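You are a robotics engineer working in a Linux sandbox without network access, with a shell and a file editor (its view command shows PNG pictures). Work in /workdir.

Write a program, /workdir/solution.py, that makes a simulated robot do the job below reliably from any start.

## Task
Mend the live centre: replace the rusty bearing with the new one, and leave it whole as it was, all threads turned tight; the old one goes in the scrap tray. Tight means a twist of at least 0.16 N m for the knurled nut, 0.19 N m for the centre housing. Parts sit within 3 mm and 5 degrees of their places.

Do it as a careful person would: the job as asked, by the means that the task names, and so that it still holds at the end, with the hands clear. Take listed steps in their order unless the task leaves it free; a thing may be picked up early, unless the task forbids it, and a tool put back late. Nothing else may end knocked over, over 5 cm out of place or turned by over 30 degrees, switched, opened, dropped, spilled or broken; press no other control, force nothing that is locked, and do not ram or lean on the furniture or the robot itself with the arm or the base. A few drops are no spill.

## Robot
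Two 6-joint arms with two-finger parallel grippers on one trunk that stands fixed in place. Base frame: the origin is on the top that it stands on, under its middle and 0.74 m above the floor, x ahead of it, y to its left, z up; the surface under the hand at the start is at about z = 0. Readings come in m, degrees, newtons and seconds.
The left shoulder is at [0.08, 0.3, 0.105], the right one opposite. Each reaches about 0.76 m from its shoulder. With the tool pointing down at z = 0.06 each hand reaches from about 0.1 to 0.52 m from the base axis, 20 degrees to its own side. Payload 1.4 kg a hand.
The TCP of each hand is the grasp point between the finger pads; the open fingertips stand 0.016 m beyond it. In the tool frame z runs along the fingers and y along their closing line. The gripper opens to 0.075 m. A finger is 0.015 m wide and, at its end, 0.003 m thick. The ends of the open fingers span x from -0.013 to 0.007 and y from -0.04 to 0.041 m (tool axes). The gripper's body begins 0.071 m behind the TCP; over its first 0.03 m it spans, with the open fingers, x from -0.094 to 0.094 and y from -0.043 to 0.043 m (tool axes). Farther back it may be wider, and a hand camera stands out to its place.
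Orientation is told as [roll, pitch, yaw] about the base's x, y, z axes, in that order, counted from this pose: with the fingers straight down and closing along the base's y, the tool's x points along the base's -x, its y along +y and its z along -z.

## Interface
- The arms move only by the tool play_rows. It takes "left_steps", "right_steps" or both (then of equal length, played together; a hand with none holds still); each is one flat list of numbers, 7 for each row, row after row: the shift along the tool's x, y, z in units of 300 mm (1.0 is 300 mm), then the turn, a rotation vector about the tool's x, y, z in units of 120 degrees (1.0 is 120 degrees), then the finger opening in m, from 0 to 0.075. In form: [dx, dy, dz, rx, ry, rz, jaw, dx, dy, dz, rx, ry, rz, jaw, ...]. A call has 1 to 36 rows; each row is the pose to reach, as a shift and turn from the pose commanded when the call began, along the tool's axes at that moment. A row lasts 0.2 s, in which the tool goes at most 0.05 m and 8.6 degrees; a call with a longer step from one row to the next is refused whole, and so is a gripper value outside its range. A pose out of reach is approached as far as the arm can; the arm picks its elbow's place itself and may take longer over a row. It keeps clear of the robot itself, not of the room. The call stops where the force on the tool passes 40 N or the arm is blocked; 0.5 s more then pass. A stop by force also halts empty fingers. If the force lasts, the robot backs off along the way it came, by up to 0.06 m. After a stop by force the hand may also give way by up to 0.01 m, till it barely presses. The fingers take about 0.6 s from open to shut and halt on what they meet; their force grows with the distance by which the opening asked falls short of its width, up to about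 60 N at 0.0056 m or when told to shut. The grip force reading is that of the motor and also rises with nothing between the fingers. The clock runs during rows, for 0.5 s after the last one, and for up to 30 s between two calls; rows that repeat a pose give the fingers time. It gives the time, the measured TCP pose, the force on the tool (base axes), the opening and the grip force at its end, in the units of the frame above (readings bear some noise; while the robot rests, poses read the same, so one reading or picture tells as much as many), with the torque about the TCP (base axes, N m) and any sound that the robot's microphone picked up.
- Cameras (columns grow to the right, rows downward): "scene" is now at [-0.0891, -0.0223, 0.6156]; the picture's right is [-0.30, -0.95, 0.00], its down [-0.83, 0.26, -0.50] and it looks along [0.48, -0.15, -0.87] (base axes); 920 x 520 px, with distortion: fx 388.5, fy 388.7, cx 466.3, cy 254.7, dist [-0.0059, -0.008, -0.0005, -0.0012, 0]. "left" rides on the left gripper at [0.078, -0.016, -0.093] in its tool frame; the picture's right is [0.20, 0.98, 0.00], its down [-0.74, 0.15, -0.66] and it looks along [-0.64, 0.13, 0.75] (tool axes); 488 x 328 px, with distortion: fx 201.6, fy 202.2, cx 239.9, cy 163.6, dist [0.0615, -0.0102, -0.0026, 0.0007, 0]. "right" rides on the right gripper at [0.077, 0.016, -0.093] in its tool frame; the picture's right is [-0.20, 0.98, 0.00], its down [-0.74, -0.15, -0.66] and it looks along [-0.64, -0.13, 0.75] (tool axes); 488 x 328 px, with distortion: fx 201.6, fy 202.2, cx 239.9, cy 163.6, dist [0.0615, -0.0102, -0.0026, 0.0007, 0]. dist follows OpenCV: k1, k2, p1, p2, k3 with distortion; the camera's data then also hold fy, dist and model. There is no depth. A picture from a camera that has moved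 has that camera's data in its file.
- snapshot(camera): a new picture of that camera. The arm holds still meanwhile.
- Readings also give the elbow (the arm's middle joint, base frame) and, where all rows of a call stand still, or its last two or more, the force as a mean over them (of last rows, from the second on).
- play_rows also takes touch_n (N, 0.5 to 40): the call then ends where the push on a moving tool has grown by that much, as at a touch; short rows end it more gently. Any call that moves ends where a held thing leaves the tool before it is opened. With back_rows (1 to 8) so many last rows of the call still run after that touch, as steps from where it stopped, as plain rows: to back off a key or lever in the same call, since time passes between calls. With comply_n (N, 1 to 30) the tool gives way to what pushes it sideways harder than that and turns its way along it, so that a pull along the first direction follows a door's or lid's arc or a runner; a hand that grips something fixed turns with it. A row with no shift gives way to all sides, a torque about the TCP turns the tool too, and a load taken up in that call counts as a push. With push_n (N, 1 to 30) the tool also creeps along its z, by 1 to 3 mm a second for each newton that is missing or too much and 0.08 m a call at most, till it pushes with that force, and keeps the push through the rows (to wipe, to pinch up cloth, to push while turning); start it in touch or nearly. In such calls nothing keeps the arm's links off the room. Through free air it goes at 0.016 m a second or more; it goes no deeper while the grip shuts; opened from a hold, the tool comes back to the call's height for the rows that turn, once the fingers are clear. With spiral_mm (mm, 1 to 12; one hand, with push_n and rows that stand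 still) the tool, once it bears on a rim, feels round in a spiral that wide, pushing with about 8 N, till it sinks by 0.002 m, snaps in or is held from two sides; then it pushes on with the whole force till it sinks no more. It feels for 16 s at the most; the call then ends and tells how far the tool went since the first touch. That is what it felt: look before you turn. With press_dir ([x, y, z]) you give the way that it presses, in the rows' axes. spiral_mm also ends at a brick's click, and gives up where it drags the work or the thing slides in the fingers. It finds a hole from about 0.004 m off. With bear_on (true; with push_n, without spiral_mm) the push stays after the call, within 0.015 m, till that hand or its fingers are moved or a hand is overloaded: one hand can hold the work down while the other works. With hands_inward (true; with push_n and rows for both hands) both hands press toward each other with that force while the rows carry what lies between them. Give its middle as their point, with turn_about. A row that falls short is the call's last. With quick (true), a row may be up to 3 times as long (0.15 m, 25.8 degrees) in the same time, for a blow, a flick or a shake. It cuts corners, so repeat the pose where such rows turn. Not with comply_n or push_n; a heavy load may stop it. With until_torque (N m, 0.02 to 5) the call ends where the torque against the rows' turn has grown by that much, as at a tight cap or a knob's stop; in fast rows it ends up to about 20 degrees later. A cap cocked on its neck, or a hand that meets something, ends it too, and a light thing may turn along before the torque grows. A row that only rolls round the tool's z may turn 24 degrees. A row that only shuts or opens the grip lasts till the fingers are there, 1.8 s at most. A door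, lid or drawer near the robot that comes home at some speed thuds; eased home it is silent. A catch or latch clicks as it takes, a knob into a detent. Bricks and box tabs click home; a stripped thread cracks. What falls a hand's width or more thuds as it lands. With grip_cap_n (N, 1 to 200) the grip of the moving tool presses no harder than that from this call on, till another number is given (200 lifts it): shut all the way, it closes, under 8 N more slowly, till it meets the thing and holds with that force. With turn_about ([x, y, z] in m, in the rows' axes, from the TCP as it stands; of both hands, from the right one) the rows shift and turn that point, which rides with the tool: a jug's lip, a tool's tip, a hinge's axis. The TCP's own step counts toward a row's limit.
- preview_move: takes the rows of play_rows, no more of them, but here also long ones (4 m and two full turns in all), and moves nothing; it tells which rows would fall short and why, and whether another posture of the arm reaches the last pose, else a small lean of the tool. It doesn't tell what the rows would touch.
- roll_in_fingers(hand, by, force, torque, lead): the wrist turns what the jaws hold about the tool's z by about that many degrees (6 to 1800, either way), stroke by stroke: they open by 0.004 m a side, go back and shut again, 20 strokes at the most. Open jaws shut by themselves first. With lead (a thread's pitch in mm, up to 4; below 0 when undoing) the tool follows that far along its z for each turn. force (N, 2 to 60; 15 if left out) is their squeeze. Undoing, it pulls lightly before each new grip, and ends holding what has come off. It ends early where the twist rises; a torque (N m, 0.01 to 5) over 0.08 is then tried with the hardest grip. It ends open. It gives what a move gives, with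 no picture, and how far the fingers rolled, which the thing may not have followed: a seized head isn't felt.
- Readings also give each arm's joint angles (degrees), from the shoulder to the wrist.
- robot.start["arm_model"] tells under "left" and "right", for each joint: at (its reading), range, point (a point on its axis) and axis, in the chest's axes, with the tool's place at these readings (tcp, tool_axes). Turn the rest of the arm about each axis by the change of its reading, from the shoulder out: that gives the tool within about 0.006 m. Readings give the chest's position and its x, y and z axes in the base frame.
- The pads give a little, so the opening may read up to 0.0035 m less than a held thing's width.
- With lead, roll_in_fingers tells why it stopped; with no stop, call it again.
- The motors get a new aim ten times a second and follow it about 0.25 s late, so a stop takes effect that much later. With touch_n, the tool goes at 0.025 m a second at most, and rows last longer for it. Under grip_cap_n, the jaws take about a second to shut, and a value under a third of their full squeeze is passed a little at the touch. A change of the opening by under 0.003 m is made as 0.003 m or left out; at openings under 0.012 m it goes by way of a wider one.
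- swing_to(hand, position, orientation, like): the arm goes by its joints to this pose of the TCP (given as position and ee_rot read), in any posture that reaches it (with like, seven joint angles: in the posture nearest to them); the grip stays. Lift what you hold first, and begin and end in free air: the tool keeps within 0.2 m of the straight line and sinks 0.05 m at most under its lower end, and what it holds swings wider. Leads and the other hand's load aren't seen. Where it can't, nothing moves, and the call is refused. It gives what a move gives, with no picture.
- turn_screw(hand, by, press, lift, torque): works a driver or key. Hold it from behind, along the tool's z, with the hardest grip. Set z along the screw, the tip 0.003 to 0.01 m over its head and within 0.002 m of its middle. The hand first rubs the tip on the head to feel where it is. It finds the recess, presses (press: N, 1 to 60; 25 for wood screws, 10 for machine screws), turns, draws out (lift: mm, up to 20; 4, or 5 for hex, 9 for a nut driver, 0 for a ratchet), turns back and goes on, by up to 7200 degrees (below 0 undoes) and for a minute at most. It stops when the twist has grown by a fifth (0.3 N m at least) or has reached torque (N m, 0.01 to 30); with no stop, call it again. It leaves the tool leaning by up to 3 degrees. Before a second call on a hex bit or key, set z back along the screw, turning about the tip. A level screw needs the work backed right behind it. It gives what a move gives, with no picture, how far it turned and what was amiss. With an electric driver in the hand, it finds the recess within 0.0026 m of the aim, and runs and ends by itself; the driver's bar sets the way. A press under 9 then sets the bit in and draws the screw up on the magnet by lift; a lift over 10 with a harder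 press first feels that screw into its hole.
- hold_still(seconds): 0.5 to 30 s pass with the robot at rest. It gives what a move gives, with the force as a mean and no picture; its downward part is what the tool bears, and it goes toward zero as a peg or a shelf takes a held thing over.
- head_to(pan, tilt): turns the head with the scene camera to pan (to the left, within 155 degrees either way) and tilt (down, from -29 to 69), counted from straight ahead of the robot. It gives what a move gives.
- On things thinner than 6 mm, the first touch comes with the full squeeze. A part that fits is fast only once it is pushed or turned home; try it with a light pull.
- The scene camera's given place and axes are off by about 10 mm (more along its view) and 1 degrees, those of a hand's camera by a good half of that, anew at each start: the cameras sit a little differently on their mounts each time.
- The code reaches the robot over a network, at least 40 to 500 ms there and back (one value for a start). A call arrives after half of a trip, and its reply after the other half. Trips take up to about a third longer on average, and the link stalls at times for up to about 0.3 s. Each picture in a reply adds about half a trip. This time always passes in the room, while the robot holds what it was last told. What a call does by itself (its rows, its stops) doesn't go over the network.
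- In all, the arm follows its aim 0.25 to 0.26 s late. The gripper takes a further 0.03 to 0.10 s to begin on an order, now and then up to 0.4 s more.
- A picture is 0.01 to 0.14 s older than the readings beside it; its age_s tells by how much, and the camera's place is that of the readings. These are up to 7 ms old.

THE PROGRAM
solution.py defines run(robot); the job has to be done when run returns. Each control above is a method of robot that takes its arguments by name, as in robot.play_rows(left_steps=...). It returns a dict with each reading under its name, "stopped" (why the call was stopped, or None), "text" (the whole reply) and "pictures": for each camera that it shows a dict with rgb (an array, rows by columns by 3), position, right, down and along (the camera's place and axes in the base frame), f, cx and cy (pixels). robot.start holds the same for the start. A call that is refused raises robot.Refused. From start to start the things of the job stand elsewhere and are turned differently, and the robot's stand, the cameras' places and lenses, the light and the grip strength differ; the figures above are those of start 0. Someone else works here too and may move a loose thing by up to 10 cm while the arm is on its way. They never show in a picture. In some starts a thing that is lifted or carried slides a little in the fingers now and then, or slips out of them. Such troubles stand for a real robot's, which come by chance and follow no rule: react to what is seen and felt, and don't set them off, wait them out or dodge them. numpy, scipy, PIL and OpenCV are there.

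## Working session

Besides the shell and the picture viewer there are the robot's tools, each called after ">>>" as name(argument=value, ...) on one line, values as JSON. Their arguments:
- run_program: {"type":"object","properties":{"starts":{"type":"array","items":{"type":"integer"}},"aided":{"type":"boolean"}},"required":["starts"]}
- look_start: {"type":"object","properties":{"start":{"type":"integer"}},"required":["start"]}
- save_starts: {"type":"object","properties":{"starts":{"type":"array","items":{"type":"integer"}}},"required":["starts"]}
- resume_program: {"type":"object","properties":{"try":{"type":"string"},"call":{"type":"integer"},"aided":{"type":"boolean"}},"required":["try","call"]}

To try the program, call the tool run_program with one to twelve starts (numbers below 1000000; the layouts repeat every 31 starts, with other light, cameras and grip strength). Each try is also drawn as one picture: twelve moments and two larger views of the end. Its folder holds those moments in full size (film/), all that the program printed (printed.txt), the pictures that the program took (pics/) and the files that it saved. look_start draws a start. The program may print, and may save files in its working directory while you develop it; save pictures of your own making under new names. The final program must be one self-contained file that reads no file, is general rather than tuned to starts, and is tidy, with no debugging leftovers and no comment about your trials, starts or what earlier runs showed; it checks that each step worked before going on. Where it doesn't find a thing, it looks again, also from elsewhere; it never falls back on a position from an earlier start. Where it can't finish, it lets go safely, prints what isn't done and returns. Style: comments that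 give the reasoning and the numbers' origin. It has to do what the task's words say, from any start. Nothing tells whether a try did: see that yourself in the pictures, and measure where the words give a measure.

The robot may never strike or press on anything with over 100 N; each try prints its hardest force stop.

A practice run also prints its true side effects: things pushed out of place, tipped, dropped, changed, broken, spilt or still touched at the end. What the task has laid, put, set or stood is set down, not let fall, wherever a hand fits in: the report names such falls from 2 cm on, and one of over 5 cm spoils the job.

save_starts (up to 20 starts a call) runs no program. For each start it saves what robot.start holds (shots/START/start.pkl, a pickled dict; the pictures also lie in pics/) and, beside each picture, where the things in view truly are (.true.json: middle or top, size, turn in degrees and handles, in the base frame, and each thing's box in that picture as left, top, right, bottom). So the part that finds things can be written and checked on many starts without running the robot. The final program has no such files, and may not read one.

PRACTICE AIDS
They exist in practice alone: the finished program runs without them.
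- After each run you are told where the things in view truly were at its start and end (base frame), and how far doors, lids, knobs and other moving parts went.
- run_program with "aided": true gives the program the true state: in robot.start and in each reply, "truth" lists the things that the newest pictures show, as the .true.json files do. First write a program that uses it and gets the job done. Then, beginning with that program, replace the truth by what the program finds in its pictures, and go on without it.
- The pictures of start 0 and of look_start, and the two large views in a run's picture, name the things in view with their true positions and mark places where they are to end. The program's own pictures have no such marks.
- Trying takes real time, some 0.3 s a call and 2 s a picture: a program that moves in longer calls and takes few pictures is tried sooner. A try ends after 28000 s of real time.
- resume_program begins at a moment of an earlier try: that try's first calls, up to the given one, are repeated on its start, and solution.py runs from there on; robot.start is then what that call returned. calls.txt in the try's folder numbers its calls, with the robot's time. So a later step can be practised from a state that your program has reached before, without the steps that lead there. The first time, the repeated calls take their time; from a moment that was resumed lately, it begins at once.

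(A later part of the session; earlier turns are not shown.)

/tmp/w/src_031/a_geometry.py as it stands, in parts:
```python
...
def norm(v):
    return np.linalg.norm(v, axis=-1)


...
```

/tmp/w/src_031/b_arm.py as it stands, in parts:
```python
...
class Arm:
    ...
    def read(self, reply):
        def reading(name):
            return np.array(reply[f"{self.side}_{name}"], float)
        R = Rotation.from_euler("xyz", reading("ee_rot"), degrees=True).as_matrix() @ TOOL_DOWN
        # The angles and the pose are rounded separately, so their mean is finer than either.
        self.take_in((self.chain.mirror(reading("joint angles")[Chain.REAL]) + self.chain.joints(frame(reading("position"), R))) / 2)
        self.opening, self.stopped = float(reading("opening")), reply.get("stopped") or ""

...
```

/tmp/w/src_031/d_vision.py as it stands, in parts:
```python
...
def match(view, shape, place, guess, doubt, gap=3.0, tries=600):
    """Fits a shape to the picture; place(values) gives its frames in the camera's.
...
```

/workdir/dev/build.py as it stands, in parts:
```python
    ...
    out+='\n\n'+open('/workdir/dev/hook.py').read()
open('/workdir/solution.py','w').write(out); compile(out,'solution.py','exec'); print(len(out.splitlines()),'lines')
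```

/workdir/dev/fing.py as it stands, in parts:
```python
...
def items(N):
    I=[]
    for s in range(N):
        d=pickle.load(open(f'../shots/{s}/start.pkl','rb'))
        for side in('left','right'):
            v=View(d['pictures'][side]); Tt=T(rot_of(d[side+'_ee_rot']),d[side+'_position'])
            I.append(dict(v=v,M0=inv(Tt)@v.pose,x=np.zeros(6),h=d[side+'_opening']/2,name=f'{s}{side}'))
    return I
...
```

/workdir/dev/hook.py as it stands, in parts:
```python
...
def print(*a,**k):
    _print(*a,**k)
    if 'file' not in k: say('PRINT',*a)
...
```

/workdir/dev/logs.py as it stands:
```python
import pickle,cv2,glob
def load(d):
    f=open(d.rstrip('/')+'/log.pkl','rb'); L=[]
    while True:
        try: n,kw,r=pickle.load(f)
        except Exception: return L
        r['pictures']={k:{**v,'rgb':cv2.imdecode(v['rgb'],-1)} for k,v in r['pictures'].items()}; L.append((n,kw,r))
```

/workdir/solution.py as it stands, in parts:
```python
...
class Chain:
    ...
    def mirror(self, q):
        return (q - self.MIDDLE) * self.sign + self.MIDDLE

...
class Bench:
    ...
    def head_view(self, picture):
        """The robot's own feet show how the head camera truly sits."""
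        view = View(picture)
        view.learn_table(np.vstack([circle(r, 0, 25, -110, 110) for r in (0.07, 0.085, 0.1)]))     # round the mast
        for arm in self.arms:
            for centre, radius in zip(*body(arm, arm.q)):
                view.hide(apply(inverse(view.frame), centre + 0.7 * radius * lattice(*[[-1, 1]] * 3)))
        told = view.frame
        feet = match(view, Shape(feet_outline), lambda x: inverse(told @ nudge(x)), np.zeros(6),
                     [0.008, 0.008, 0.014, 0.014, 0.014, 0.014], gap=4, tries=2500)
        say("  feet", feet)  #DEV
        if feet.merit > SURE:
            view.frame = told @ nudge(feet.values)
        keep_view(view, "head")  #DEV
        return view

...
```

```bash
mkdir -p /tmp/w; cat > /tmp/w/dips.py <<'E'
import sys,re; sys.path[:0]=['/workdir/dev']
import pickle,numpy as np
np.set_printoptions(precision=1,suppress=True,linewidth=200,floatmode='fixed',sign=' ')
def light(d):
    f=open(d+'/log.pkl','rb'); L=[]
    while True:
        try: n,kw,r=pickle.load(f)
        except Exception: return L
        if 'refused' not in r: r.pop('pictures'); L.append((n,kw,r))
for d in sys.argv[2:]:
    L=light(d); T=open(d+'/out.txt').read().split('\n'); name=None; last=None
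    for i,l in enumerate(T):
        m=re.match(r'=== (.*?): mount',l)
        if m: name=m[1]
        m=re.match(r'    #(\d+) t=\S+ \S+ (\w)',l)
        if m: last=int(m[1]); side={'l':'left','r':'right'}[m[2]]
        if l.startswith('  dipped to') and sys.argv[1] in name:
            a,b=[np.array(L[k][2][side+'_joint angles'])[[0,1,3,4,5,6]] for k in (last-1,last)]
            sg=np.array([1,1,1,1,1,1])
            v=np.array([float(x) for x in l.split('[')[1].rstrip(']').split()])
            p=np.array(L[last][2][side+'_position'])[:2]-[0.06,0.3 if side=='left' else -0.3]; r=np.linalg.norm(p); u=p/r
            miss=any('did not go on' in x for x in T[i:i+9])
            tt=[[t for t in L[k][2]['truth'] if sys.argv[1] in t['name']] for k in (last-1,last)]
            fx=[t for t in L[0][2]['truth'] if 'housing' in t['name']]
            s=''
            if tt[0] and tt[1] and fx:
                e=[(np.array(t[0]['centre'][:2])-fx[0]['centre'][:2])*1000 for t in tt]; s=str(np.array([[x@u,x@[-u[1],u[0]]] for x in e]).ravel())
            print(d[-11:],side[0],f'r={r:.3f}','dq',b-a,'rad/tan/z',np.array([v[:2]@u,v[:2]@[-u[1],u[0]],v[2]]),'true',s,'F',L[last][2][side+'_contact_force'][2],'MISS'*miss)
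E
cd /workdir/runs; python3 /tmp/w/dips.py nut 030_start{62,63,64,67,70,72,73,75,77} 031_start{35,40,42,46,55,59,61,75}; python3 /tmp/w/dips.py seal 030_start{62,63,64,67,70,72,73,75,77} 031_start{35,40,42,46,55,59,61,75}
```

```text
030_start62 r r=0.153 dq [ 0.4  3.9 -0.5  0.7  0.3  0.3] rad/tan/z [-1.1  0.8 -2.0] true [-3.3  1.4 -1.9  1.1] F 10.6 
030_start63 l r=0.172 dq [-0.2  5.1 -0.1  0.5 -0.1 -0.4] rad/tan/z [-1.3  1.0 -3.4] true [-2.1 -0.6  0.0  0.0] F 7.1 
030_start64 r r=0.230 dq [ 0.2  3.5  0.0  0.1  0.3  0.1] rad/tan/z [-0.0  0.6 -2.7] true [-1.4  0.2  0.0  0.0] F 6.0 
030_start67 r r=0.155 dq [ 0.1  5.5  0.0  0.7  0.3  0.0] rad/tan/z [-2.8 -0.1 -3.7] true [-4.7  2.1 -3.0  0.9] F 8.7 MISS
030_start67 r r=0.158 dq [ 0.0  7.1 -0.4  0.4  0.2 -0.1] rad/tan/z [-0.5 -0.8 -2.6] true [-4.4  0.7  0.0  0.0] F 8.3 
030_start70 l r=0.247 dq [ 0.1  2.8  0.1  0.4  0.0  0.0] rad/tan/z [-2.4 -1.2 -1.5] true [-2.4 -2.0 -1.6 -2.6] F 7.0 MISS
030_start70 l r=0.249 dq [ 0.1  3.0  0.1  0.1  0.3 -0.3] rad/tan/z [-1.1  0.9 -2.7] true [-1.9 -1.2  0.0  0.0] F 5.1 
030_start72 r r=0.153 dq [ 0.2  4.0 -0.4  0.7  0.7  0.3] rad/tan/z [-0.4 -1.7 -2.6] true [-0.4  2.2  0.0  0.0] F 8.9 
030_start73 r r=0.156 dq [ 0.2  4.0 -0.3  0.3  0.6  0.1] rad/tan/z [-0.4 -0.8 -3.3] true [-2.4  2.0  0.0  0.0] F 7.8 
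030_start75 r r=0.167 dq [-0.5  5.2 -0.5  0.8 -0.4 -0.8] rad/tan/z [-2.9 -1.8 -2.0] true [-2.1 -0.9 -0.5 -2.2] F 9.1 MISS
030_start75 r r=0.165 dq [-0.5  7.3 -0.4  1.3 -0.2 -0.6] rad/tan/z [-4.6 -2.3 -2.0] true [-4.1 -1.7 -3.3 -3.8] F 8.4 MISS
030_start75 r r=0.166 dq [-0.7  7.1 -0.3  1.2 -0.3 -0.5] rad/tan/z [-3.5 -3.1 -2.1] true [-3.4 -2.4 -2.5 -4.5] F 9.6 MISS
030_start75 r r=0.164 dq [-0.3  7.9 -0.2  1.3  0.1 -0.1] rad/tan/z [-5.5 -0.7 -2.1] true [-5.0  0.4 -4.1 -1.7] F 9.7 MISS
030_start75 r r=0.163 dq [-0.4  8.2 -0.3  1.4  0.1 -0.3] rad/tan/z [-6.9 -2.9 -1.9] true [-5.5 -1.9 -4.6 -3.9] F 10.2 MISS
030_start75 r r=0.167 dq [-0.8  8.0 -0.4  1.3 -0.3 -0.7] rad/tan/z [-2.9 -4.6 -1.3] true [-2.6 -3.1 -0.9 -5.8] F 10.3 MISS
030_start75 r r=0.168 dq [-0.7  7.2 -0.2  0.9 -0.6 -0.6] rad/tan/z [-1.8  0.7 -2.8] true [-2.2  0.6  0.0  0.0] F 8.3 
030_start77 r r=0.202 dq [ 0.2  3.3  0.1 -0.1  0.3  0.2] rad/tan/z [ 0.1  0.1 -3.1] true [-2.6  1.1  0.0  0.0] F 5.9 
031_start35 r r=0.210 dq [-0.1  2.9  0.0  0.3  0.1  0.0] rad/tan/z [-0.7 -0.9 -4.1] true [-0.8  0.7  0.0  0.0] F 4.6 
031_start40 r r=0.280 dq [ 0.0  1.8  0.1  0.1 -0.1  0.0] rad/tan/z [-0.8  0.8 -1.9] true [ 0.0  0.0  0.0  0.0] F 5.5 
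031_start42 r r=0.156 dq [ 0.3  4.7 -0.3  0.6  0.4  0.3] rad/tan/z [-1.2  0.6 -2.0] true [-1.4  0.3  0.0  0.0] F 7.5 
031_start46 r r=0.204 dq [ 0.1  4.4  0.0  0.3  0.3  0.0] rad/tan/z [-1.1 -0.3 -2.7] true [-2.6  1.1  0.0  0.0] F 7.2 
031_start55 r r=0.235 dq [ 0.0  2.6  0.1  0.2 -0.3  0.0] rad/tan/z [-1.4  0.4 -2.2] true [-0.3 -1.4  0.0  0.0] F 6.9 
031_start59 l r=0.240 dq [ 0.1  2.1 -0.8  1.1 -0.2  0.1] rad/tan/z [ 0.4 -2.1 -0.6] true [ 1.9 -2.5  1.4 -3.3] F 3.8 MISS
031_start59 l r=0.239 dq [ 0.0  3.2 -0.2  0.2  0.5 -0.3] rad/tan/z [-0.7  2.1 -1.7] true [-2.0 -1.1  0.0  0.0] F 5.0 
030_start62 r r=0.155 dq [ 0.3  6.6 -0.2  0.5  0.4  0.2] rad/tan/z [-0.7  0.4 -9.9] true [-2.5  1.9 -0.6  0.8] F 1.7 
030_start63 l r=0.172 dq [ 0.0  6.8  0.3  0.1 -0.2 -0.2] rad/tan/z [ -1.1   0.0 -12.0] true [-1.4  0.0  0.7 -0.7] F -0.4 
030_start64 r r=0.231 dq [ 0.2  5.1  0.0  0.2  0.3  0.1] rad/tan/z [ -0.3   0.1 -11.4] true [-0.6  0.8  1.4 -0.2] F -0.3 
030_start67 r r=0.159 dq [ 0.1  7.5  0.1  0.1  0.1  0.0] rad/tan/z [ -0.7  -0.2 -11.2] true [-3.0  0.9 -0.8  0.6] F 0.9 
030_start70 l r=0.249 dq [ 0.1  4.2  0.0  0.3  0.0  0.0] rad/tan/z [-0.7 -0.3 -9.2] true [ 0.3 -1.4  0.3 -1.4] F 1.1 
030_start72 r r=0.156 dq [ 0.4  6.0 -1.7  1.8  0.4  0.7] rad/tan/z [ 2.2  1.3 -0.8] true [ 2.4  1.8  3.2  2.4] F 13.9 MISS
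030_start72 r r=0.153 dq [ 0.2  6.5 -0.4  1.0  0.6  0.1] rad/tan/z [ 0.0 -0.8 -8.7] true [ 1.6  1.2  2.2  0.4] F 0.3 
030_start73 r r=0.157 dq [ 0.2  7.5 -0.1  0.4  0.3  0.3] rad/tan/z [-1.8  0.5 -9.7] true [-2.8  0.7 -0.5  0.9] F 0.3 
030_start75 r r=0.166 dq [-0.5  9.3  0.8 -0.2 -1.1 -0.7] rad/tan/z [ -2.1   0.6 -12.5] true [-1.3 -1.5  0.8 -0.7] F 0.0 
030_start77 r r=0.201 dq [ 0.1  5.1  0.2  0.4  0.3  0.1] rad/tan/z [ -1.7  -0.3 -10.8] true [-0.4  0.9  0.0  0.0] F 0.8 
031_start35 r r=0.209 dq [ 0.2  5.5 -0.2  0.3  0.2  0.1] rad/tan/z [-1.3  0.6 -8.7] true [-3.6  0.5 -0.8  0.7] F 0.7 
031_start40 r r=0.278 dq [ 0.0  3.7  0.3  0.1  0.2  0.0] rad/tan/z [ -1.5  -0.4 -10.2] true [-1.4  0.4 -0.9 -0.5] F 0.5 
031_start42 r r=0.159 dq [ 0.3  8.0 -0.1  0.6  0.4  0.2] rad/tan/z [-1.1  0.4 -9.8] true [-1.9  1.2  0.8  0.5] F 0.9 
031_start46 r r=0.201 dq [ 0.1  5.8  0.2  0.2  0.1  0.1] rad/tan/z [ -1.4  -0.0 -10.8] true [-1.3  0.6  0.0  0.0] F 0.5 
031_start55 r r=0.235 dq [ 0.0  6.4  0.5 -0.1  0.1 -0.1] rad/tan/z [ -1.3  -0.2 -12.4] true [-1.4  0.3  0.5 -0.9] F 0.3 
031_start59 l r=0.237 dq [ 0.2  4.8  0.1  0.3  0.2  0.1] rad/tan/z [-2.3 -0.3 -8.5] true [-1.7 -2.5 -1.1 -1.6] F 0.7 
031_start61 r r=0.216 dq [ 0.2  4.7 -0.2  0.3  0.4  0.0] rad/tan/z [-1.0 -0.6 -8.0] true [-2.7  0.9 -0.9 -0.4] F 0.1 
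031_start75 r r=0.166 dq [-0.3  8.3  0.8 -0.1 -0.5 -0.1] rad/tan/z [ -2.1   0.2 -12.7] true [-2.1 -0.8  0.1 -1.4] F 0.6 Traceback (most recent call last):
  File "/tmp/w/dips.py", line 18, in <module>
    a,b=[np.array(L[k][2][side+'_joint angles'])[[0,1,3,4,5,6]] for k in (last-1,last)]
                  ~~~~~~~^^^^^^^^^^^^^^^^^^^^^^
KeyError: 'right_joint angles'
```

```bash
cat > /workdir/dev/replay.py <<'E'
"""Replays a run's own solution.py against its log.  replay(dir, patch) : patch(ns) may wrap things."""
import sys,os,pickle,cv2,numpy as np,tempfile
class Refused(Exception): pass
class Done(BaseException): pass
def entries(d):
    f=open(d.rstrip('/')+'/log.pkl','rb')
    while True:
        try: n,kw,r=pickle.load(f)
        except Exception: return
        r['pictures']={k:{**v,'rgb':cv2.imdecode(v['rgb'],-1)} for k,v in r['pictures'].items()}; yield n,kw,r
class Fake:
    Refused=Refused
    def __init__(s,d,ns): s.it=entries(d); s.start=next(s.it)[2]; s.ns=ns; s.n=0; s.last=s.start; ns['_LAST']['truth']=s.start.get('truth')
    def __getattr__(s,name):
        def call(**kw):
            try: n,k,r=next(s.it)
            except StopIteration: raise Done()
            assert n==name,(n,name,s.n)
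            for key in k:
                if key.endswith('_steps'): assert len(k[key])==len(kw[key]) and np.allclose(k[key],kw[key],atol=1e-5),('diverged',s.n)
            if 'refused' in r: raise Refused(r['refused'])
            s.n+=1; s.last=r; s.ns['_LAST']['n']=s.n
            if r.get('truth'): s.ns['_LAST']['truth']=r['truth']
            return r
        return call
def replay(d,patch=None,quiet=True):
    import types
    mod=types.ModuleType('sol'); sys.modules['sol']=mod; ns=mod.__dict__
    exec(compile(open(d+'/solution.py').read(),d+'/solution.py','exec'),ns)
    if quiet: ns['say']=lambda *a:None; ns['print']=lambda *a,**k:None
    ns['keep_view']=lambda *a:None
    fake=Fake(d,ns); ns['FAKE']=fake
    if patch: patch(ns)
    try: ns['_run'](fake)
    except Done: pass
    return ns
E
cat > /tmp/w/aims.py <<'E'
import sys; sys.path[:0]=['/workdir/dev']
from replay import *
lo,hi=map(int,sys.argv[2:4])
def patch(ns):
    play=ns['Arm'].play
    def p(s,*a,**k):
        r=play(s,*a,**k); n=ns['FAKE'].n
        if lo<=n<=hi and s.aim is not None:
            m=s.chain.mirror(np.array(ns['FAKE'].last[s.side+'_joint angles'])[s.chain.REAL])
            print(n,'aim',s.aim,'aim-q',s.aim-m,'short',s.shortfall[:,3:5].ravel())
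        if n>hi: raise Done()
        return r
    ns['Arm'].play=p
replay(sys.argv[1],patch)
E
cd /workdir/runs; time python3 /tmp/w/aims.py 031_start75 300 352
```

```text
302 aim [ 49.9   15.26 107.11  51.65  92.25   1.31] aim-q [ 0.3   1.16  0.81 -1.45  0.95 -0.39] short [ 1.23  0.88 -1.23 -0.98]
304 aim [ 50.18  16.85 109.93  47.24  92.25   3.34] aim-q [ 0.58  1.25  0.53 -1.06  0.85  0.94] short [ 1.23  0.88 -1.23 -0.98]
305 aim [ 50.24  18.03 111.55  44.41  92.28   3.36] aim-q [ 0.64  1.83  1.05 -2.29  0.88  0.96] short [ 1.23  0.91 -1.2  -0.98]
306 aim [ 50.12  17.31 111.27  45.66  92.26   3.39] aim-q [ 0.32  1.11  0.77 -1.14  1.26  0.69] short [ 1.23  0.91 -1.2  -0.98]
307 aim [ 50.57  12.87 104.79  54.79  92.25   3.86] aim-q [ 0.77 -1.13 -1.21  1.19  0.85  1.06] short [ 1.23  0.91 -1.2  -0.98]
308 aim [ 42.54 -23.43 113.89  77.78  92.83   6.22] aim-q [ 0.24 -0.43  0.59 -1.82 -0.07  1.32] short [ 1.23  0.91 -1.2  -0.98]
309 aim [ 41.7  -21.51 115.44  76.5   90.93   6.22] aim-q [ 0.1   0.89  0.54 -1.1  -0.97  0.82] short [ 1.23  0.91 -1.2  -0.98]
311 aim [ 41.7  -21.51 115.44  79.18  92.63   6.22] aim-q [-0.1   0.69  0.64  0.98  0.63  0.42] short [ 1.23  0.91 -1.2  -0.98]
312 aim [ 41.73 -21.51 115.44  79.15  92.9    6.22] aim-q [0.13 0.69 0.54 1.05 0.9  0.52] short [ 1.16  0.83 -1.2  -0.98]
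313 aim [ 41.73 -12.64 115.44  79.15  92.84   6.22] aim-q [ 0.43  1.26 -0.26  1.15  1.34  0.62] short [ 1.17  0.97 -1.2  -0.98]
314 aim [ 42.07 -21.12 122.2   70.61  92.4    4.15] aim-q [ 0.17 -0.32  1.6  -2.09  0.4  -0.85] short [ 1.23  0.91 -1.2  -0.98]
315 aim [ 41.36 -21.16 121.44  71.57  90.57   4.14] aim-q [ 0.16 -0.16  0.74 -0.93 -0.73 -0.16] short [ 1.23  0.91 -1.2  -0.98]
316 aim [ 41.92 -18.85 111.12  81.17  92.49   5.52] aim-q [ 0.42  0.95 -1.38  1.17  0.89  1.12] short [ 1.23  0.91 -1.2  -0.98]
319 aim [ 64.06   4.1  117.25  50.26  92.24   2.6 ] aim-q [ 0.76 -1.1   0.85 -1.44  1.14 -0.6 ] short [ 1.23  0.91 -1.2  -0.98]
321 aim [ 62.69   8.17 120.72  44.92  92.24   2.09] aim-q [-0.21  0.87  0.92 -1.28  0.64 -0.61] short [ 1.23  0.91 -1.2  -0.98]
322 aim [ 62.65   9.35 122.58  41.79  90.35   2.07] aim-q [-0.15  1.65  1.68 -2.81 -0.75 -0.53] short [ 1.23  0.87 -1.26 -0.98]
323 aim [ 62.71   8.72 121.77  43.46  92.18   2.11] aim-q [-0.09  1.02  0.87 -1.24  1.48 -0.39] short [ 1.23  0.87 -1.26 -0.98]
324 aim [ 63.92   4.14 115.05  53.13  92.16   4.11] aim-q [ 0.72 -1.06 -1.45  1.53  1.06  1.11] short [ 1.23  0.87 -1.26 -0.98]
325 aim [ 41.56 -23.14 113.99  77.24  92.83   6.27] aim-q [ 0.16 -0.84  1.09 -1.96  0.43  1.17] short [ 1.23  0.87 -1.26 -0.98]
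326 aim [ 42.48 -23.41 115.55  75.96  90.98   6.28] aim-q [ 0.58 -0.71  1.05 -1.14 -1.12  0.88] short [ 1.23  0.87 -1.26 -0.98]
328 aim [ 42.39 -23.41 115.33  79.05  92.66   6.28] aim-q [ 0.39 -0.61  0.83  1.05  1.06  0.68] short [ 1.23  0.87 -1.26 -0.98]
329 aim [ 42.39 -23.41 115.33  79.05  93.04   6.28] aim-q [ 0.19 -0.71  0.83  0.95  0.74  0.48] short [ 1.21  1.13 -1.26 -0.98]
330 aim [ 42.39 -23.41 115.33  78.94  93.13   6.28] aim-q [ 0.29 -0.61  0.73  1.34  0.93  0.58] short [ 1.14  0.98 -1.26 -0.98]
331 aim [ 42.39 -23.41 115.33  79.09  93.07   6.28] aim-q [ 0.59 -0.51  0.53  1.29  1.27  0.68] short [ 1.37  1.06 -1.26 -0.98]
332 aim [ 42.21 -23.41 115.33  78.91  93.03   6.28] aim-q [ 0.21 -0.51  0.53  1.01  0.83  0.58] short [ 1.43  1.33 -1.26 -0.98]
333 aim [ 42.21 -14.55 115.33  78.91  93.03   6.28] aim-q [0.61 2.05 0.83 0.11 0.93 0.88] short [ 1.22  1.1  -1.26 -0.98]
334 aim [ 28.49 -21.83 118.76  79.8   88.41  38.64] aim-q [-0.41 -0.33  1.56  0.6  -0.49  1.44] short [ 1.23  0.87 -1.26 -0.98]
335 aim [ 30.46 -19.62 113.88  82.16  90.5   38.76] aim-q [ 0.26  0.48 -1.02  1.26  0.7   0.36] short [ 1.23  0.87 -1.26 -0.98]
336 aim [ 44.51 -19.7  110.9   78.28  92.34  -3.65] aim-q [ 0.71 -0.4  -1.2  -1.22  0.64 -1.15] short [ 1.23  0.87 -1.26 -0.98]
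337 aim [ 41.72 -23.31 115.26  76.08  92.84   6.27] aim-q [ 0.02 -0.41  0.86 -1.12  0.84  1.07] short [ 1.23  0.87 -1.26 -0.98]
339 aim [ 41.72 -23.31 115.24  79.4   92.76   6.19] aim-q [-0.08 -0.41  0.74  1.1   1.06  0.49] short [ 1.23  0.87 -1.26 -0.98]
340 aim [ 41.72 -23.31 115.24  79.31  93.23   6.19] aim-q [ 0.12 -0.41  0.74  1.11  1.33  0.49] short [ 1.27  1.09 -1.26 -0.98]
341 aim [ 41.72 -13.79 115.24  79.31  93.12   6.19] aim-q [ 0.72  1.81  1.14 -0.19  1.12  1.19] short [ 1.25  1.35 -1.26 -0.98]
342 aim [ 27.39 -20.91 118.45  77.87  87.81  37.66] aim-q [-0.31 -0.01  1.35 -1.73 -0.49  1.56] short [ 1.23  0.87 -1.26 -0.98]
343 aim [ 29.23 -19.06 113.78  82.79  89.98  37.72] aim-q [ 0.83  1.04 -1.42  1.19  0.98  0.82] short [ 1.23  0.87 -1.26 -0.98]
344 aim [ 44.46 -19.67 110.96  78.46  92.38  -3.66] aim-q [ 0.36 -0.57 -0.94 -1.14  0.78 -1.56] short [ 1.23  0.87 -1.26 -0.98]
345 aim [ 41.67 -23.28 115.32  76.26  92.89   6.26] aim-q [-0.23 -0.68  0.82 -0.94  0.89  1.16] short [ 1.23  0.87 -1.26 -0.98]
347 aim [ 41.79 -23.28 115.32  79.08  93.2    6.16] aim-q [-0.21 -0.68  0.72  1.08  1.1   0.56] short [ 1.23  0.87 -1.26 -0.98]
348 aim [ 41.91 -23.28 115.32  78.95  93.65   6.16] aim-q [-0.09 -0.68  0.72  1.35  1.05  0.36] short [ 1.2   1.14 -1.26 -0.98]
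349 aim [ 41.91 -23.28 115.32  79.1   93.69   6.16] aim-q [ 0.11 -0.58  0.62  1.3   1.29  0.36] short [ 1.41  1.19 -1.26 -0.98]
350 aim [ 41.91 -14.33 115.32  79.08  93.62   6.16] aim-q [0.31 1.77 1.02 0.08 0.92 0.76] short [ 1.44  1.35 -1.26 -0.98]
351 aim [ 28.1  -21.24 118.51  77.36  88.4   38.09] aim-q [-0.2  -0.44  1.51 -1.64 -0.4   1.79] short [ 1.23  0.87 -1.26 -0.98]
352 aim [ 29.75 -18.99 113.71  82.18  90.44  37.84] aim-q [ 0.65  0.81 -1.29  1.48  0.94  0.84] short [ 1.23  0.87 -1.26 -0.98]
real	0m20.531s
user	0m18.204s
sys	0m1.652s
```

```bash
cd /workdir/runs; sed -n '62,135p' 030_start68/out.txt | cut -c1-210; grep -n -A14 "#387" 030_start70/out.txt | cut -c1-210; grep -n -B8 -A8 "#438" 030_start77/out.txt | cut -c1-210
```

```text
    #28 t=62.0 play_ r n=3 p=[212.3, -153.7, 165.0] e=[1.0, 1.8, -55.3] F=[-2.0, -1.1, 0.2] Tz=0.03 o=0.0228 g=52.1 
    #29 t=64.8 play_ r n=11 p=[207.0, -156.6, 163.6] e=[-1.7, -2.3, 150.6] F=[1.1, 1.4, 0.1] Tz=-0.06 o=0.0228 g=52.4 
  stroke turned 3.55 by 206 
    #30 t=66.3 play_ r n=3 p=[207.0, -155.9, 162.5] e=[-1.0, -2.4, 151.9] F=[-1.5, -0.8, -2.5] Tz=0.02 o=0.0499 g=0.0 
    #31 t=69.1 play_ r n=11 p=[208.1, -155.8, 161.7] e=[2.0, -0.9, 43.0] F=[-2.8, -1.9, -2.0] Tz=0.02 o=0.0499 g=0.0 
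    #32 t=70.7 play_ r n=5 p=[208.8, -154.5, 173.8] e=[3.1, -36.5, 40.9] F=[1.4, -0.1, 1.9] Tz=0.06 o=0.0499 g=0.2 
    #33 snapshot right
  mounted centre housing [0.89: o0.89 c0.88 t0.83] [0.2135, -0.1539, 0.0512, 0.0] off [0.54 1.7  0.23] tint [-1.27 -0.1  -0.02]
    #34 t=72.1 play_ r n=3 p=[209.3, -150.4, 167.9] e=[2.7, -34.9, 42.1] F=[-0.3, -0.7, 1.6] Tz=-0.03 o=0.0499 g=0.0 
    #35 t=73.3 play_ r n=3 p=[209.7, -152.8, 172.9] e=[2.6, -36.5, 41.9] F=[0.8, 1.5, 2.5] Tz=-0.04 o=0.0499 g=0.0 
    #36 t=74.7 play_ r n=3 p=[210.0, -153.2, 172.8] e=[2.4, -36.5, 42.0] F=[0.3, 1.5, 2.0] Tz=-0.03 o=0.0221 g=52.5 
    #37 t=76.3 play_ r n=5 p=[218.5, -141.8, 201.3] e=[0.6, -41.7, 58.5] F=[-3.1, -0.2, -0.6] Tz=-0.02 o=0.0185 g=51.9 
PRINT Centre housing: it slid in the fingers; trying again.
=== centre housing: park
    #38 snapshot right
  held centre housing [0.34: o0.34 c0.38 t0.37] [-0.0024, 0.0011, -0.0039, -0.0054, -0.3188, -0.0] tint [-0.7   0.16  0.03]
  held centre housing [0.74: o0.76 c0.64 t0.37] [-0.023, 0.0018, -0.0149, 0.0028, 0.0491, -0.0] tint [-0.39  0.12  0.03]
  grasp [95.41  1.83 98.05] level at 37.9
  held est-true mm [ 1.22  0.96 11.8 ] tilt est 2.1 true 0
  housing spot [0.07 0.11 0.  ] 0.02497451663017273 0.05938541054725647
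  stance yaw_rel 60 tilt 38 room 31
    #39 t=79.9 play_ r n=13 p=[189.9, -1.3, 222.4] e=[-2.0, -45.9, 103.2] F=[-0.1, 0.6, -0.8] Tz=0.01 o=0.0 g=39.8 ['stopped in row 9 (right hand): the held thing left the tool; the commanded pose is now the me
PRINT Centre housing: the centre housing slipped out; trying again.
=== centre housing: park
    #40 t=80.7 swing r n=0 p=[193.9, 8.0, 233.2] e=[-4.8, -48.6, 105.7] F=[-0.2, 0.8, -0.8] Tz=0.01 o=0.0 g=40.0 
    #41 t=82.3 play_ r n=3 p=[190.4, -2.2, 221.1] e=[0.8, -45.8, 101.2] F=[-2.4, -1.1, -3.0] Tz=-0.02 o=0.0552 g=0.1 
    #42 t=83.4 head_ r n=0 p=[190.5, -2.1, 221.0] e=[0.9, -45.8, 101.1] F=[-1.1, -1.2, -2.9] Tz=-0.01 o=0.0552 g=0.0 
    #43 snapshot scene
  feet [0.98: o0.98 c0.92 t1.00] [-0.0008, -0.005, -0.0204, 0.0018, -0.0042, 0.0069]
  watch [0.33: o0.33 c0.28 t0.22] [0.2034, -0.008, 0.0002, 0.0]
  spy centre housing [0.39: o0.39 c0.42 t0.76] [0.1464, -0.1279, 0.0, 0.0] tint [-0.92 -0.17 -0.04]
  stance yaw_rel 15 tilt 35 room 33
    #44 t=85.8 play_ r n=6 p=[193.0, -1.1, 191.8] e=[2.0, -17.1, 79.0] F=[-1.2, -2.4, -2.9] Tz=0.03 o=0.0602 g=0.1 
    #45 snapshot right
  loose centre housing [0.18: o0.18 c0.20 t0.32] [0.1921, -0.0034, -0.0007, 0.0] off [-6.01 -1.15 -0.71] tint [-0.29 -0.03 -0.01]
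PRINT Looking for the centre housing.
    #46 snapshot right
  spy centre housing [0.31: o0.31 c0.45 t0.91] [0.0825, 0.2214, 0.0006, 0.0] tint [-1.04 -0.19 -0.05]
    #47 t=89.2 play_ r n=10 p=[259.2, -247.6, 413.0] e=[5.2, -66.8, 10.9] F=[-1.0, 1.1, -1.4] Tz=0.04 o=0.0403 g=0.1 
    #48 t=90.3 head_ r n=0 p=[259.2, -247.6, 413.2] e=[5.3, -66.8, 10.8] F=[0.1, 0.8, -0.8] Tz=0.03 o=0.0403 g=0.0 
    #49 snapshot scene
  feet [0.98: o0.98 c0.92 t1.00] [-0.0008, -0.005, -0.0204, 0.0018, -0.0042, 0.0069]
  spy centre housing [0.43: o0.43 c0.44 t0.72] [0.1463, -0.1279, 0.0, 0.0] tint [-0.8  -0.17 -0.04]
  stance yaw_rel 30 tilt 0 room 33
    #50 t=93.3 play_ r n=9 p=[193.2, -66.7, 155.5] e=[1.5, -2.5, 88.3] F=[0.0, -1.4, 0.8] Tz=-0.03 o=0.0403 g=0.1 
    #51 snapshot right
  spy centre housing [0.32: o0.32 c0.40 t0.81] [-0.0007, -0.0019, 0.0001, 0.0] tint [-1.18 -0.17 -0.06]
  stance yaw_rel 110 tilt 0 room 5
    #52 t=96.3 play_ r n=9 p=[191.4, 71.5, 161.9] e=[-5.0, -2.2, 178.9] F=[-1.3, -3.2, -1.8] Tz=0.02 o=0.0403 g=0.4 
        T leaflet [0.382, -0.012, 0.133] tilt 0 z [0.0, 0.265]
    #53 snapshot right
  spy centre housing [0.22: o0.22 c0.33 t0.99] [-0.1815, -0.2639, 0.0004, 0.0] tint [-0.93 -0.12 -0.02]
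  stance yaw_rel -85 tilt 0 room 13
    #54 t=100.5 play_ r n=15 p=[53.6, -66.8, 159.7] e=[2.3, 2.1, 4.2] F=[1.6, 2.2, 1.6] Tz=0.04 o=0.0403 g=0.0 
        T leaflet [0.384, -0.014, 0.133] tilt 0 z [0.0, 0.265]
    #55 snapshot right
  spy centre housing [0.31: o0.31 c0.30 t0.90] [0.0641, -0.2878, 0.0, 0.0] tint [-1.08 -0.19 -0.05]
  stance yaw_rel -80 tilt 0 room 18
    #56 t=104.2 play_ r n=13 p=[52.3, 72.2, 167.5] e=[5.1, 1.2, 9.4] F=[-1.8, -3.7, -1.0] Tz=-0.02 o=0.0403 g=0.1 
    #57 snapshot right
  spy centre housing [0.29: o0.29 c0.42 t0.71] [0.156, -0.1097, -0.0, -0.0] tint [-0.95 -0.28 -0.07]
  stance yaw_rel 30 tilt 0 room 38
    #58 t=108.4 play_ r n=15 p=[205.1, -188.3, 162.2] e=[2.4, -7.1, 61.4] F=[-0.1, 0.6, 0.5] Tz=0.04 o=0.0403 g=0.2 
    #59 snapshot right
  spy centre housing [0.39: o0.39 c0.44 t0.90] [0.0796, 0.1828, 0.0001, -0.0] tint [-0.97 -0.2  -0.05]
  stance yaw_rel 30 tilt 0 room -1000
  stance yaw_rel -15 tilt 0 room 25
    #60 t=110.2 play_ r n=6 p=[184.6, -184.6, 153.8] e=[-17.0, -8.1, 66.4] F=[0.8, -0.6, -0.6] Tz=-0.12 o=0.0446 g=2.0 ['stopped in row 5 (right hand): the force on the tool passed its limit at 47 N (the readin
        T centre housing [0.208, -0.154, 0.129] tilt 3 z [0.05, 0.209]
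  stance yaw_rel 30 tilt 0 room 97
    #61 t=111.2 swing r n=0 p=[184.8, -184.2, 153.8] e=[-16.9, -8.2, 66.8] F=[2.7, 0.6, -0.3] Tz=0.0 o=0.0446 g=1.3 
    #62 t=112.6 play_ r n=6 p=[217.0, -174.6, 176.3] e=[11.8, -1.5, 56.1] F=[2.3, 1.0, 1.4] Tz=0.01 o=0.0427 g=2.2 ['stopped in row 5 (right hand): the force on the tool passed its limit at 40 N (the readings a
        T centre housing [0.216, -0.159, 0.129] tilt 4 z [0.049, 0.209]
  stance yaw_rel 30 tilt 0 room -1000
854:    #387 t=730.9 play_ l n=11 p=[256.9, 375.3, 262.1] e=[-0.6, -47.0, 28.3] F=[-0.3, -0.1, -1.7] Tz=0.05 o=0.0 g=38.5 ['stopped in row 4 (left hand): the held thing left the tool; the commanded pose is now 
855-        T centre housing [0.245, 0.416, 0.079] tilt 2 z [0.0, 0.157]
856-PRINT Centre housing: the centre housing slipped out; trying again.
857-=== centre housing: mount
858-    #388 t=732.0 swing l n=0 p=[267.8, 379.7, 276.6] e=[-1.5, -51.5, 29.1] F=[0.3, 0.3, -1.9] Tz=-0.04 o=0.0 g=37.9 
859-        T centre housing [0.244, 0.418, 0.078] tilt 0 z [0.0, 0.156]
860-    #389 t=733.6 play_ l n=3 p=[259.5, 375.0, 260.9] e=[2.1, -46.5, 26.2] F=[-1.0, 1.5, 1.6] Tz=-0.04 o=0.0554 g=0.2 
861-    #390 t=734.9 head_ r n=0 p=[277.1, -245.8, 417.3] e=[4.5, -66.9, 8.5] F=[0.2, -0.2, -0.6] Tz=0.0 o=0.0402 g=0.1 
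862-    #391 snapshot scene
863-  feet [1.00: o1.00 c1.00 t1.00] [-0.0004, -0.0075, 0.0079, 0.0108, -0.0048, -0.0125]
864-  watch [0.06: o0.06 c0.09 t0.44] [0.2567, 0.3966, -0.0003, 0.0]
865-  spy centre housing [0.98: o0.98 c0.88 t0.85] [0.2433, 0.4169, 0.0001, 0.0] tint [-1.26 -0.09 -0.02]
866-  stance yaw_rel -30 tilt 35 room 34
867-    #392 t=737.9 play_ l n=6 p=[242.2, 418.9, 191.6] e=[2.1, -14.6, 1.1] F=[-0.9, -2.1, -2.6] Tz=0.06 o=0.0605 g=0.2 
868-    #393 snapshot left
933-    #432 t=709.4 play_ r n=14 p=[318.6, -523.4, 192.8] e=[1.6, -14.8, -35.3] F=[0.7, 0.8, 1.5] Tz=-0.05 o=0.0602 g=0.0 
934-    #433 snapshot right
935-  loose centre housing [0.61: o0.61 c0.60 t0.77] [0.3156, -0.5251, 0.0002, 0.0] off [-1.83  1.03 -4.74] tint [-0.7  -0.01 -0.02]
936-    #434 t=711.7 play_ r n=7 p=[315.9, -522.0, 118.8] e=[2.6, -35.1, -34.9] F=[2.8, -1.0, 1.4] Tz=-0.05 o=0.0602 g=0.0 
937-    #435 t=712.9 play_ r n=3 p=[316.5, -522.2, 114.1] e=[3.2, -34.7, -35.8] F=[0.6, 0.7, 2.4] Tz=0.02 o=0.0602 g=0.0 
938-    #436 snapshot right
939-  loose centre housing [0.64: o0.64 c0.81 t0.89] [0.3159, -0.5253, 0.001, 0.0] off [ 0.32 -0.14  0.81] tint [-1.08 -0.06 -0.02]
940-    #437 t=714.7 play_ r n=3 p=[317.3, -521.2, 113.8] e=[2.7, -34.7, -35.5] F=[-1.6, -0.6, 5.4] Tz=0.09 o=0.0225 g=59.8 
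941:    #438 t=716.4 play_ r n=6 p=[331.5, -532.5, 196.9] e=[0.9, -44.2, -34.4] F=[-0.6, 0.1, -2.2] Tz=0.04 o=0.0 g=45.0 ['stopped in row 6 (right hand): the held thing left the tool; the commanded pose is now 
942-        T centre housing [0.319, -0.526, 0.078] tilt 0 z [0.0, 0.156]
943-PRINT Centre housing: the centre housing slipped out; trying again.
944-=== centre housing: mount
945-    #439 t=717.2 swing r n=0 p=[342.2, -542.7, 215.1] e=[-0.2, -49.2, -33.5] F=[-0.1, -0.1, -2.1] Tz=0.0 o=0.0 g=45.6 
946-    #440 t=718.8 play_ r n=3 p=[331.3, -532.7, 193.9] e=[4.3, -43.5, -37.1] F=[0.8, -0.2, 0.9] Tz=-0.03 o=0.0545 g=0.1 
947-    #441 t=719.9 head_ r n=0 p=[331.2, -532.6, 193.7] e=[4.3, -43.5, -37.1] F=[0.9, -0.4, 0.5] Tz=0.01 o=0.0545 g=0.1 
948-    #442 snapshot scene
949-  feet [1.00: o1.00 c0.98 t1.00] [0.0069, 0.0036, 0.0161, -0.0047, 0.0122, -0.0062]
```

```bash
cd /workdir/dev; sed -n 1,60p dry.py; python3 - <<'E'
import json,glob
for s in range(31):
    t=json.load(open(glob.glob(f'/workdir/shots/{s}/pics/*scene*.true.json')[0]))
    t=t if isinstance(t,list) else t.get('things',t)
    d={x['name']:x for x in t}
    print(s,*[(k.split()[-1],d[k].get('centre',d[k].get('middle'))[:2]) for k in ('centre housing','new bearing','scrap tray','leaflet') if k in d])
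E
```

```text
"""Kinematic dry run of the whole job: python3 dev/dry.py [-v] starts..."""
import sys,glob,pickle,json,time,builtins,traceback; sys.path[:0]=['/workdir/dev','/workdir/dev/src']
from logs import load
V='-v' in sys.argv; 
builtins.say=(lambda *a:print(*a)) if V else (lambda *a:None); builtins.keep_view=lambda *a:None; builtins.tint_of=lambda *a:''; builtins.check_held=lambda a:None
import g_job,b_arm
from g_job import *
np.set_printoptions(precision=3,suppress=True,linewidth=200)
class Robot:
    class Refused(Exception): pass
    def __init__(s,k):
        d=sorted(glob.glob(f'/workdir/runs/017_start{k}')+glob.glob(f'/workdir/runs/019_start{k}')+glob.glob(f'/workdir/runs/020_start{k}')+glob.glob(f'/workdir/runs/02[3-9]_start{k}'))
        for x in d[::-1]:
            L=load(x); P=[l[2] for l in L if l[0]=='snapshot' and 'scene' in l[2]['pictures']]
            if P: break
        s.start=L[0][2]; s.pic=P[0]; s.k=k
    def head_to(s,**k): pass
    def snapshot(s,**k): return s.pic
class FV:
    layers=np.ones((2,2,4))
    def project(s,p): return p
    def sample(s,im,p): return np.ones(len(p))
J=[None]; S={}
def follow(arm,q,jaw=None,rest=0,load=None,**o):
    job=J[0]; poses=arm.placed(q,arm.error)[:,:3,3]; n=len(q)
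    arm.stopped=''
    if 'until_torque' in o and J[0].now.turned<0: arm.stopped='torque'; return False
    dense=np.vstack([np.linspace(a,b,5)[1:] for a,b in zip([arm.q,*q],q)])
    near=[p for p in job.parts if p.spot is not None and norm(poses[:,:2]-p.spot[:2]).min()<0.01]
    w=near+(['shaft'] if norm(poses[:,:2]-job.fixture[:2]).max()<0.04 else [])+(['tray'] if job.tray is not None and norm(poses[:,:2]-job.tray[:2]).max()<0.03 else [])
    bl=job.blocks(arm,w); c,r=body(arm,dense); D=distances(c,bl)-r[:,None]; k=np.unravel_index(D.argmin(),D.shape)
    sc=self_clearance(arm,dense).min(); lim=np.minimum(dense-arm.chain.limits[0],arm.chain.limits[1]-dense).min(0)
    who=[f.name for f in traceback.extract_stack() if f.filename.endswith(('g_job.py','f_bench.py'))][2:] or ['stow']
    S['rows']+=n+rest+4; S['calls']+=1
    if D.min()<0.006 or sc<0.001 or lim.min()<1.5: S['warn'].append(f"{S['step']} {'/'.join(who)} room {D.min()*1000:.0f} (start {D[0].min()*1000:.0f}) ball {k[1]} block {k[2]} self {sc*1000:.0f} lim j{lim.argmin()+1} {lim.min():.1f}")
    if job.housing.spot is not None and job.housing not in w: S['hous']=min(S['hous'],(distances(c,job.housing.blocks(job.housing.spot))-r[:,None]).min())
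    arm.q=q[-1]; arm.aim=arm.q; arm.way=np.zeros(6); arm.miss=np.zeros(6)
    if jaw is not None: arm.jaw=float(np.ravel(jaw)[-1])
    if load is not None: arm.load=load
    return True
Arm.steer=follow; Arm.has=lambda s,p,slid=0:s.jaw==0
def touch(s,pose,beyond=0): s.line(pose,step=0.008,rest=1); return 0.0
Arm.touch_down=touch
class Dry(Job):
    def look(s,arm): S['looks']+=1; return FV()
    def sight_fixture(s,arm): arm.calibrated=True; return s.look(arm)
    def sight_held(s,*a): return True
    def sight_mounted(s,part,view,*a): return np.zeros(3)
    def watch(s): pass
    def gauge(s,arm): pass
    def is_bare(s,*a): return True
    def sight_loose(s,arm,part): s.look(arm); return True
    def spy_tray(s,view): return True if isinstance(view,FV) else Job.spy_tray(s,view)
    def map_table(s):
        Job.map_table(s)
        if s.robot.k==0: s.tray=np.array([0.15,-0.49,0,92])
    def start_thread(s,*a): return True
    def stroke(s,part,first,last,*a,**k):
        s.now=part; t=part.turned; r=Job.stroke(s,part,first,last,*a,**k)
        if r: part.turned=0
0 ('housing', [0.14, -0.16]) ('bearing', [0.106, 0.034]) ('tray', [0.15, -0.49]) ('leaflet', [0.352, -0.253])
1 ('housing', [0.19, 0.19]) ('bearing', [0.225, 0.278]) ('tray', [0.2, -0.14]) ('leaflet', [0.468, 0.167])
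2 ('housing', [0.19, -0.11]) ('bearing', [0.187, 0.076]) ('tray', [0.2, -0.44]) ('leaflet', [0.391, -0.203])
3 ('housing', [0.19, 0.09]) ('bearing', [0.205, 0.2]) ('tray', [0.2, -0.24]) ('leaflet', [0.479, -0.049])
4 ('housing', [0.212, -0.156]) ('bearing', [0.029, -0.181]) ('tray', [0.453, -0.382]) ('leaflet', [0.449, -0.003])
5 ('housing', [0.19, -0.21]) ('bearing', [0.175, 0.037]) ('tray', [0.2, -0.54]) ('leaflet', [0.442, -0.198])
6 ('housing', [0.212, -0.156]) ('bearing', [0.019, -0.16]) ('tray', [0.453, -0.382]) ('leaflet', [0.378, -0.011])
7 ('housing', [0.212, -0.156]) ('bearing', [0.144, -0.199]) ('tray', [0.453, -0.382]) ('leaflet', [0.332, 0.076])
8 ('housing', [0.19, 0.09]) ('bearing', [0.136, 0.23]) ('tray', [0.2, -0.24]) ('leaflet', [0.456, 0.195])
9 ('housing', [0.19, -0.06]) ('bearing', [0.135, 0.129]) ('tray', [0.2, -0.39]) ('leaflet', [0.419, -0.011])
10 ('housing', [0.14, -0.16]) ('bearing', [0.112, -0.075]) ('tray', [0.15, -0.49]) ('leaflet', [0.355, -0.071])
11 ('housing', [0.14, -0.16]) ('bearing', [0.157, -0.045]) ('tray', [0.15, -0.49]) ('leaflet', [0.431, -0.144])
12 ('housing', [0.19, -0.16]) ('bearing', [0.287, -0.085]) ('tray', [0.2, -0.49]) ('leaflet', [0.448, -0.104])
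13 ('housing', [0.19, -0.21]) ('bearing', [0.259, -0.177]) ('tray', [0.2, -0.54]) ('leaflet', [0.465, -0.127])
14 ('housing', [0.19, 0.09]) ('bearing', [0.081, 0.091]) ('tray', [0.2, -0.24]) ('leaflet', [0.444, 0.205])
15 ('housing', [0.14, -0.11]) ('bearing', [0.174, -0.03]) ('tray', [0.15, -0.44]) ('leaflet', [0.409, -0.234])
16 ('housing', [0.19, -0.06]) ('bearing', [0.227, 0.175]) ('tray', [0.2, -0.39]) ('leaflet', [0.38, 0.065])
17 ('housing', [0.14, -0.16]) ('bearing', [0.226, -0.168]) ('tray', [0.15, -0.49]) ('leaflet', [0.404, -0.039])
18 ('housing', [0.19, -0.06]) ('bearing', [0.125, 0.155]) ('tray', [0.2, -0.39]) ('leaflet', [0.363, 0.042])
19 ('housing', [0.212, -0.156]) ('bearing', [0.01, -0.108]) ('tray', [0.453, -0.382]) ('leaflet', [0.306, 0.046])
20 ('housing', [0.19, 0.19]) ('bearing', [0.302, 0.153]) ('tray', [0.2, -0.14]) ('leaflet', [0.475, 0.208])
21 ('housing', [0.19, 0.09]) ('bearing', [0.19, 0.204]) ('tray', [0.2, -0.24]) ('leaflet', [0.418, 0.112])
22 ('housing', [0.19, 0.19]) ('bearing', [0.137, 0.081]) ('tray', [0.2, -0.14]) ('leaflet', [0.438, 0.245])
23 ('housing', [0.14, -0.16]) ('tray', [0.15, -0.49]) ('leaflet', [0.44, -0.192])
24 ('housing', [0.19, -0.11]) ('bearing', [0.238, 0.222]) ('tray', [0.2, -0.44]) ('leaflet', [0.389, -0.031])
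25 ('housing', [0.19, -0.11]) ('bearing', [0.209, 0.073]) ('tray', [0.2, -0.44]) ('leaflet', [0.409, -0.004])
26 ('housing', [0.19, 0.09]) ('bearing', [0.132, 0.174]) ('tray', [0.2, -0.24]) ('leaflet', [0.419, 0.011])
27 ('housing', [0.19, -0.11]) ('bearing', [0.167, 0.083]) ('tray', [0.2, -0.44]) ('leaflet', [0.45, -0.21])
28 ('housing', [0.19, 0.09]) ('bearing', [0.074, 0.163]) ('tray', [0.2, -0.24]) ('leaflet', [0.414, 0.129])
29 ('housing', [0.19, -0.11]) ('bearing', [0.198, 0.084]) ('tray', [0.2, -0.44]) ('leaflet', [0.409, -0.015])
30 ('housing', [0.141, -0.085]) ('bearing', [0.066, -0.137]) ('tray', [0.382, -0.311]) ('leaflet', [0.254, 0.074])
```

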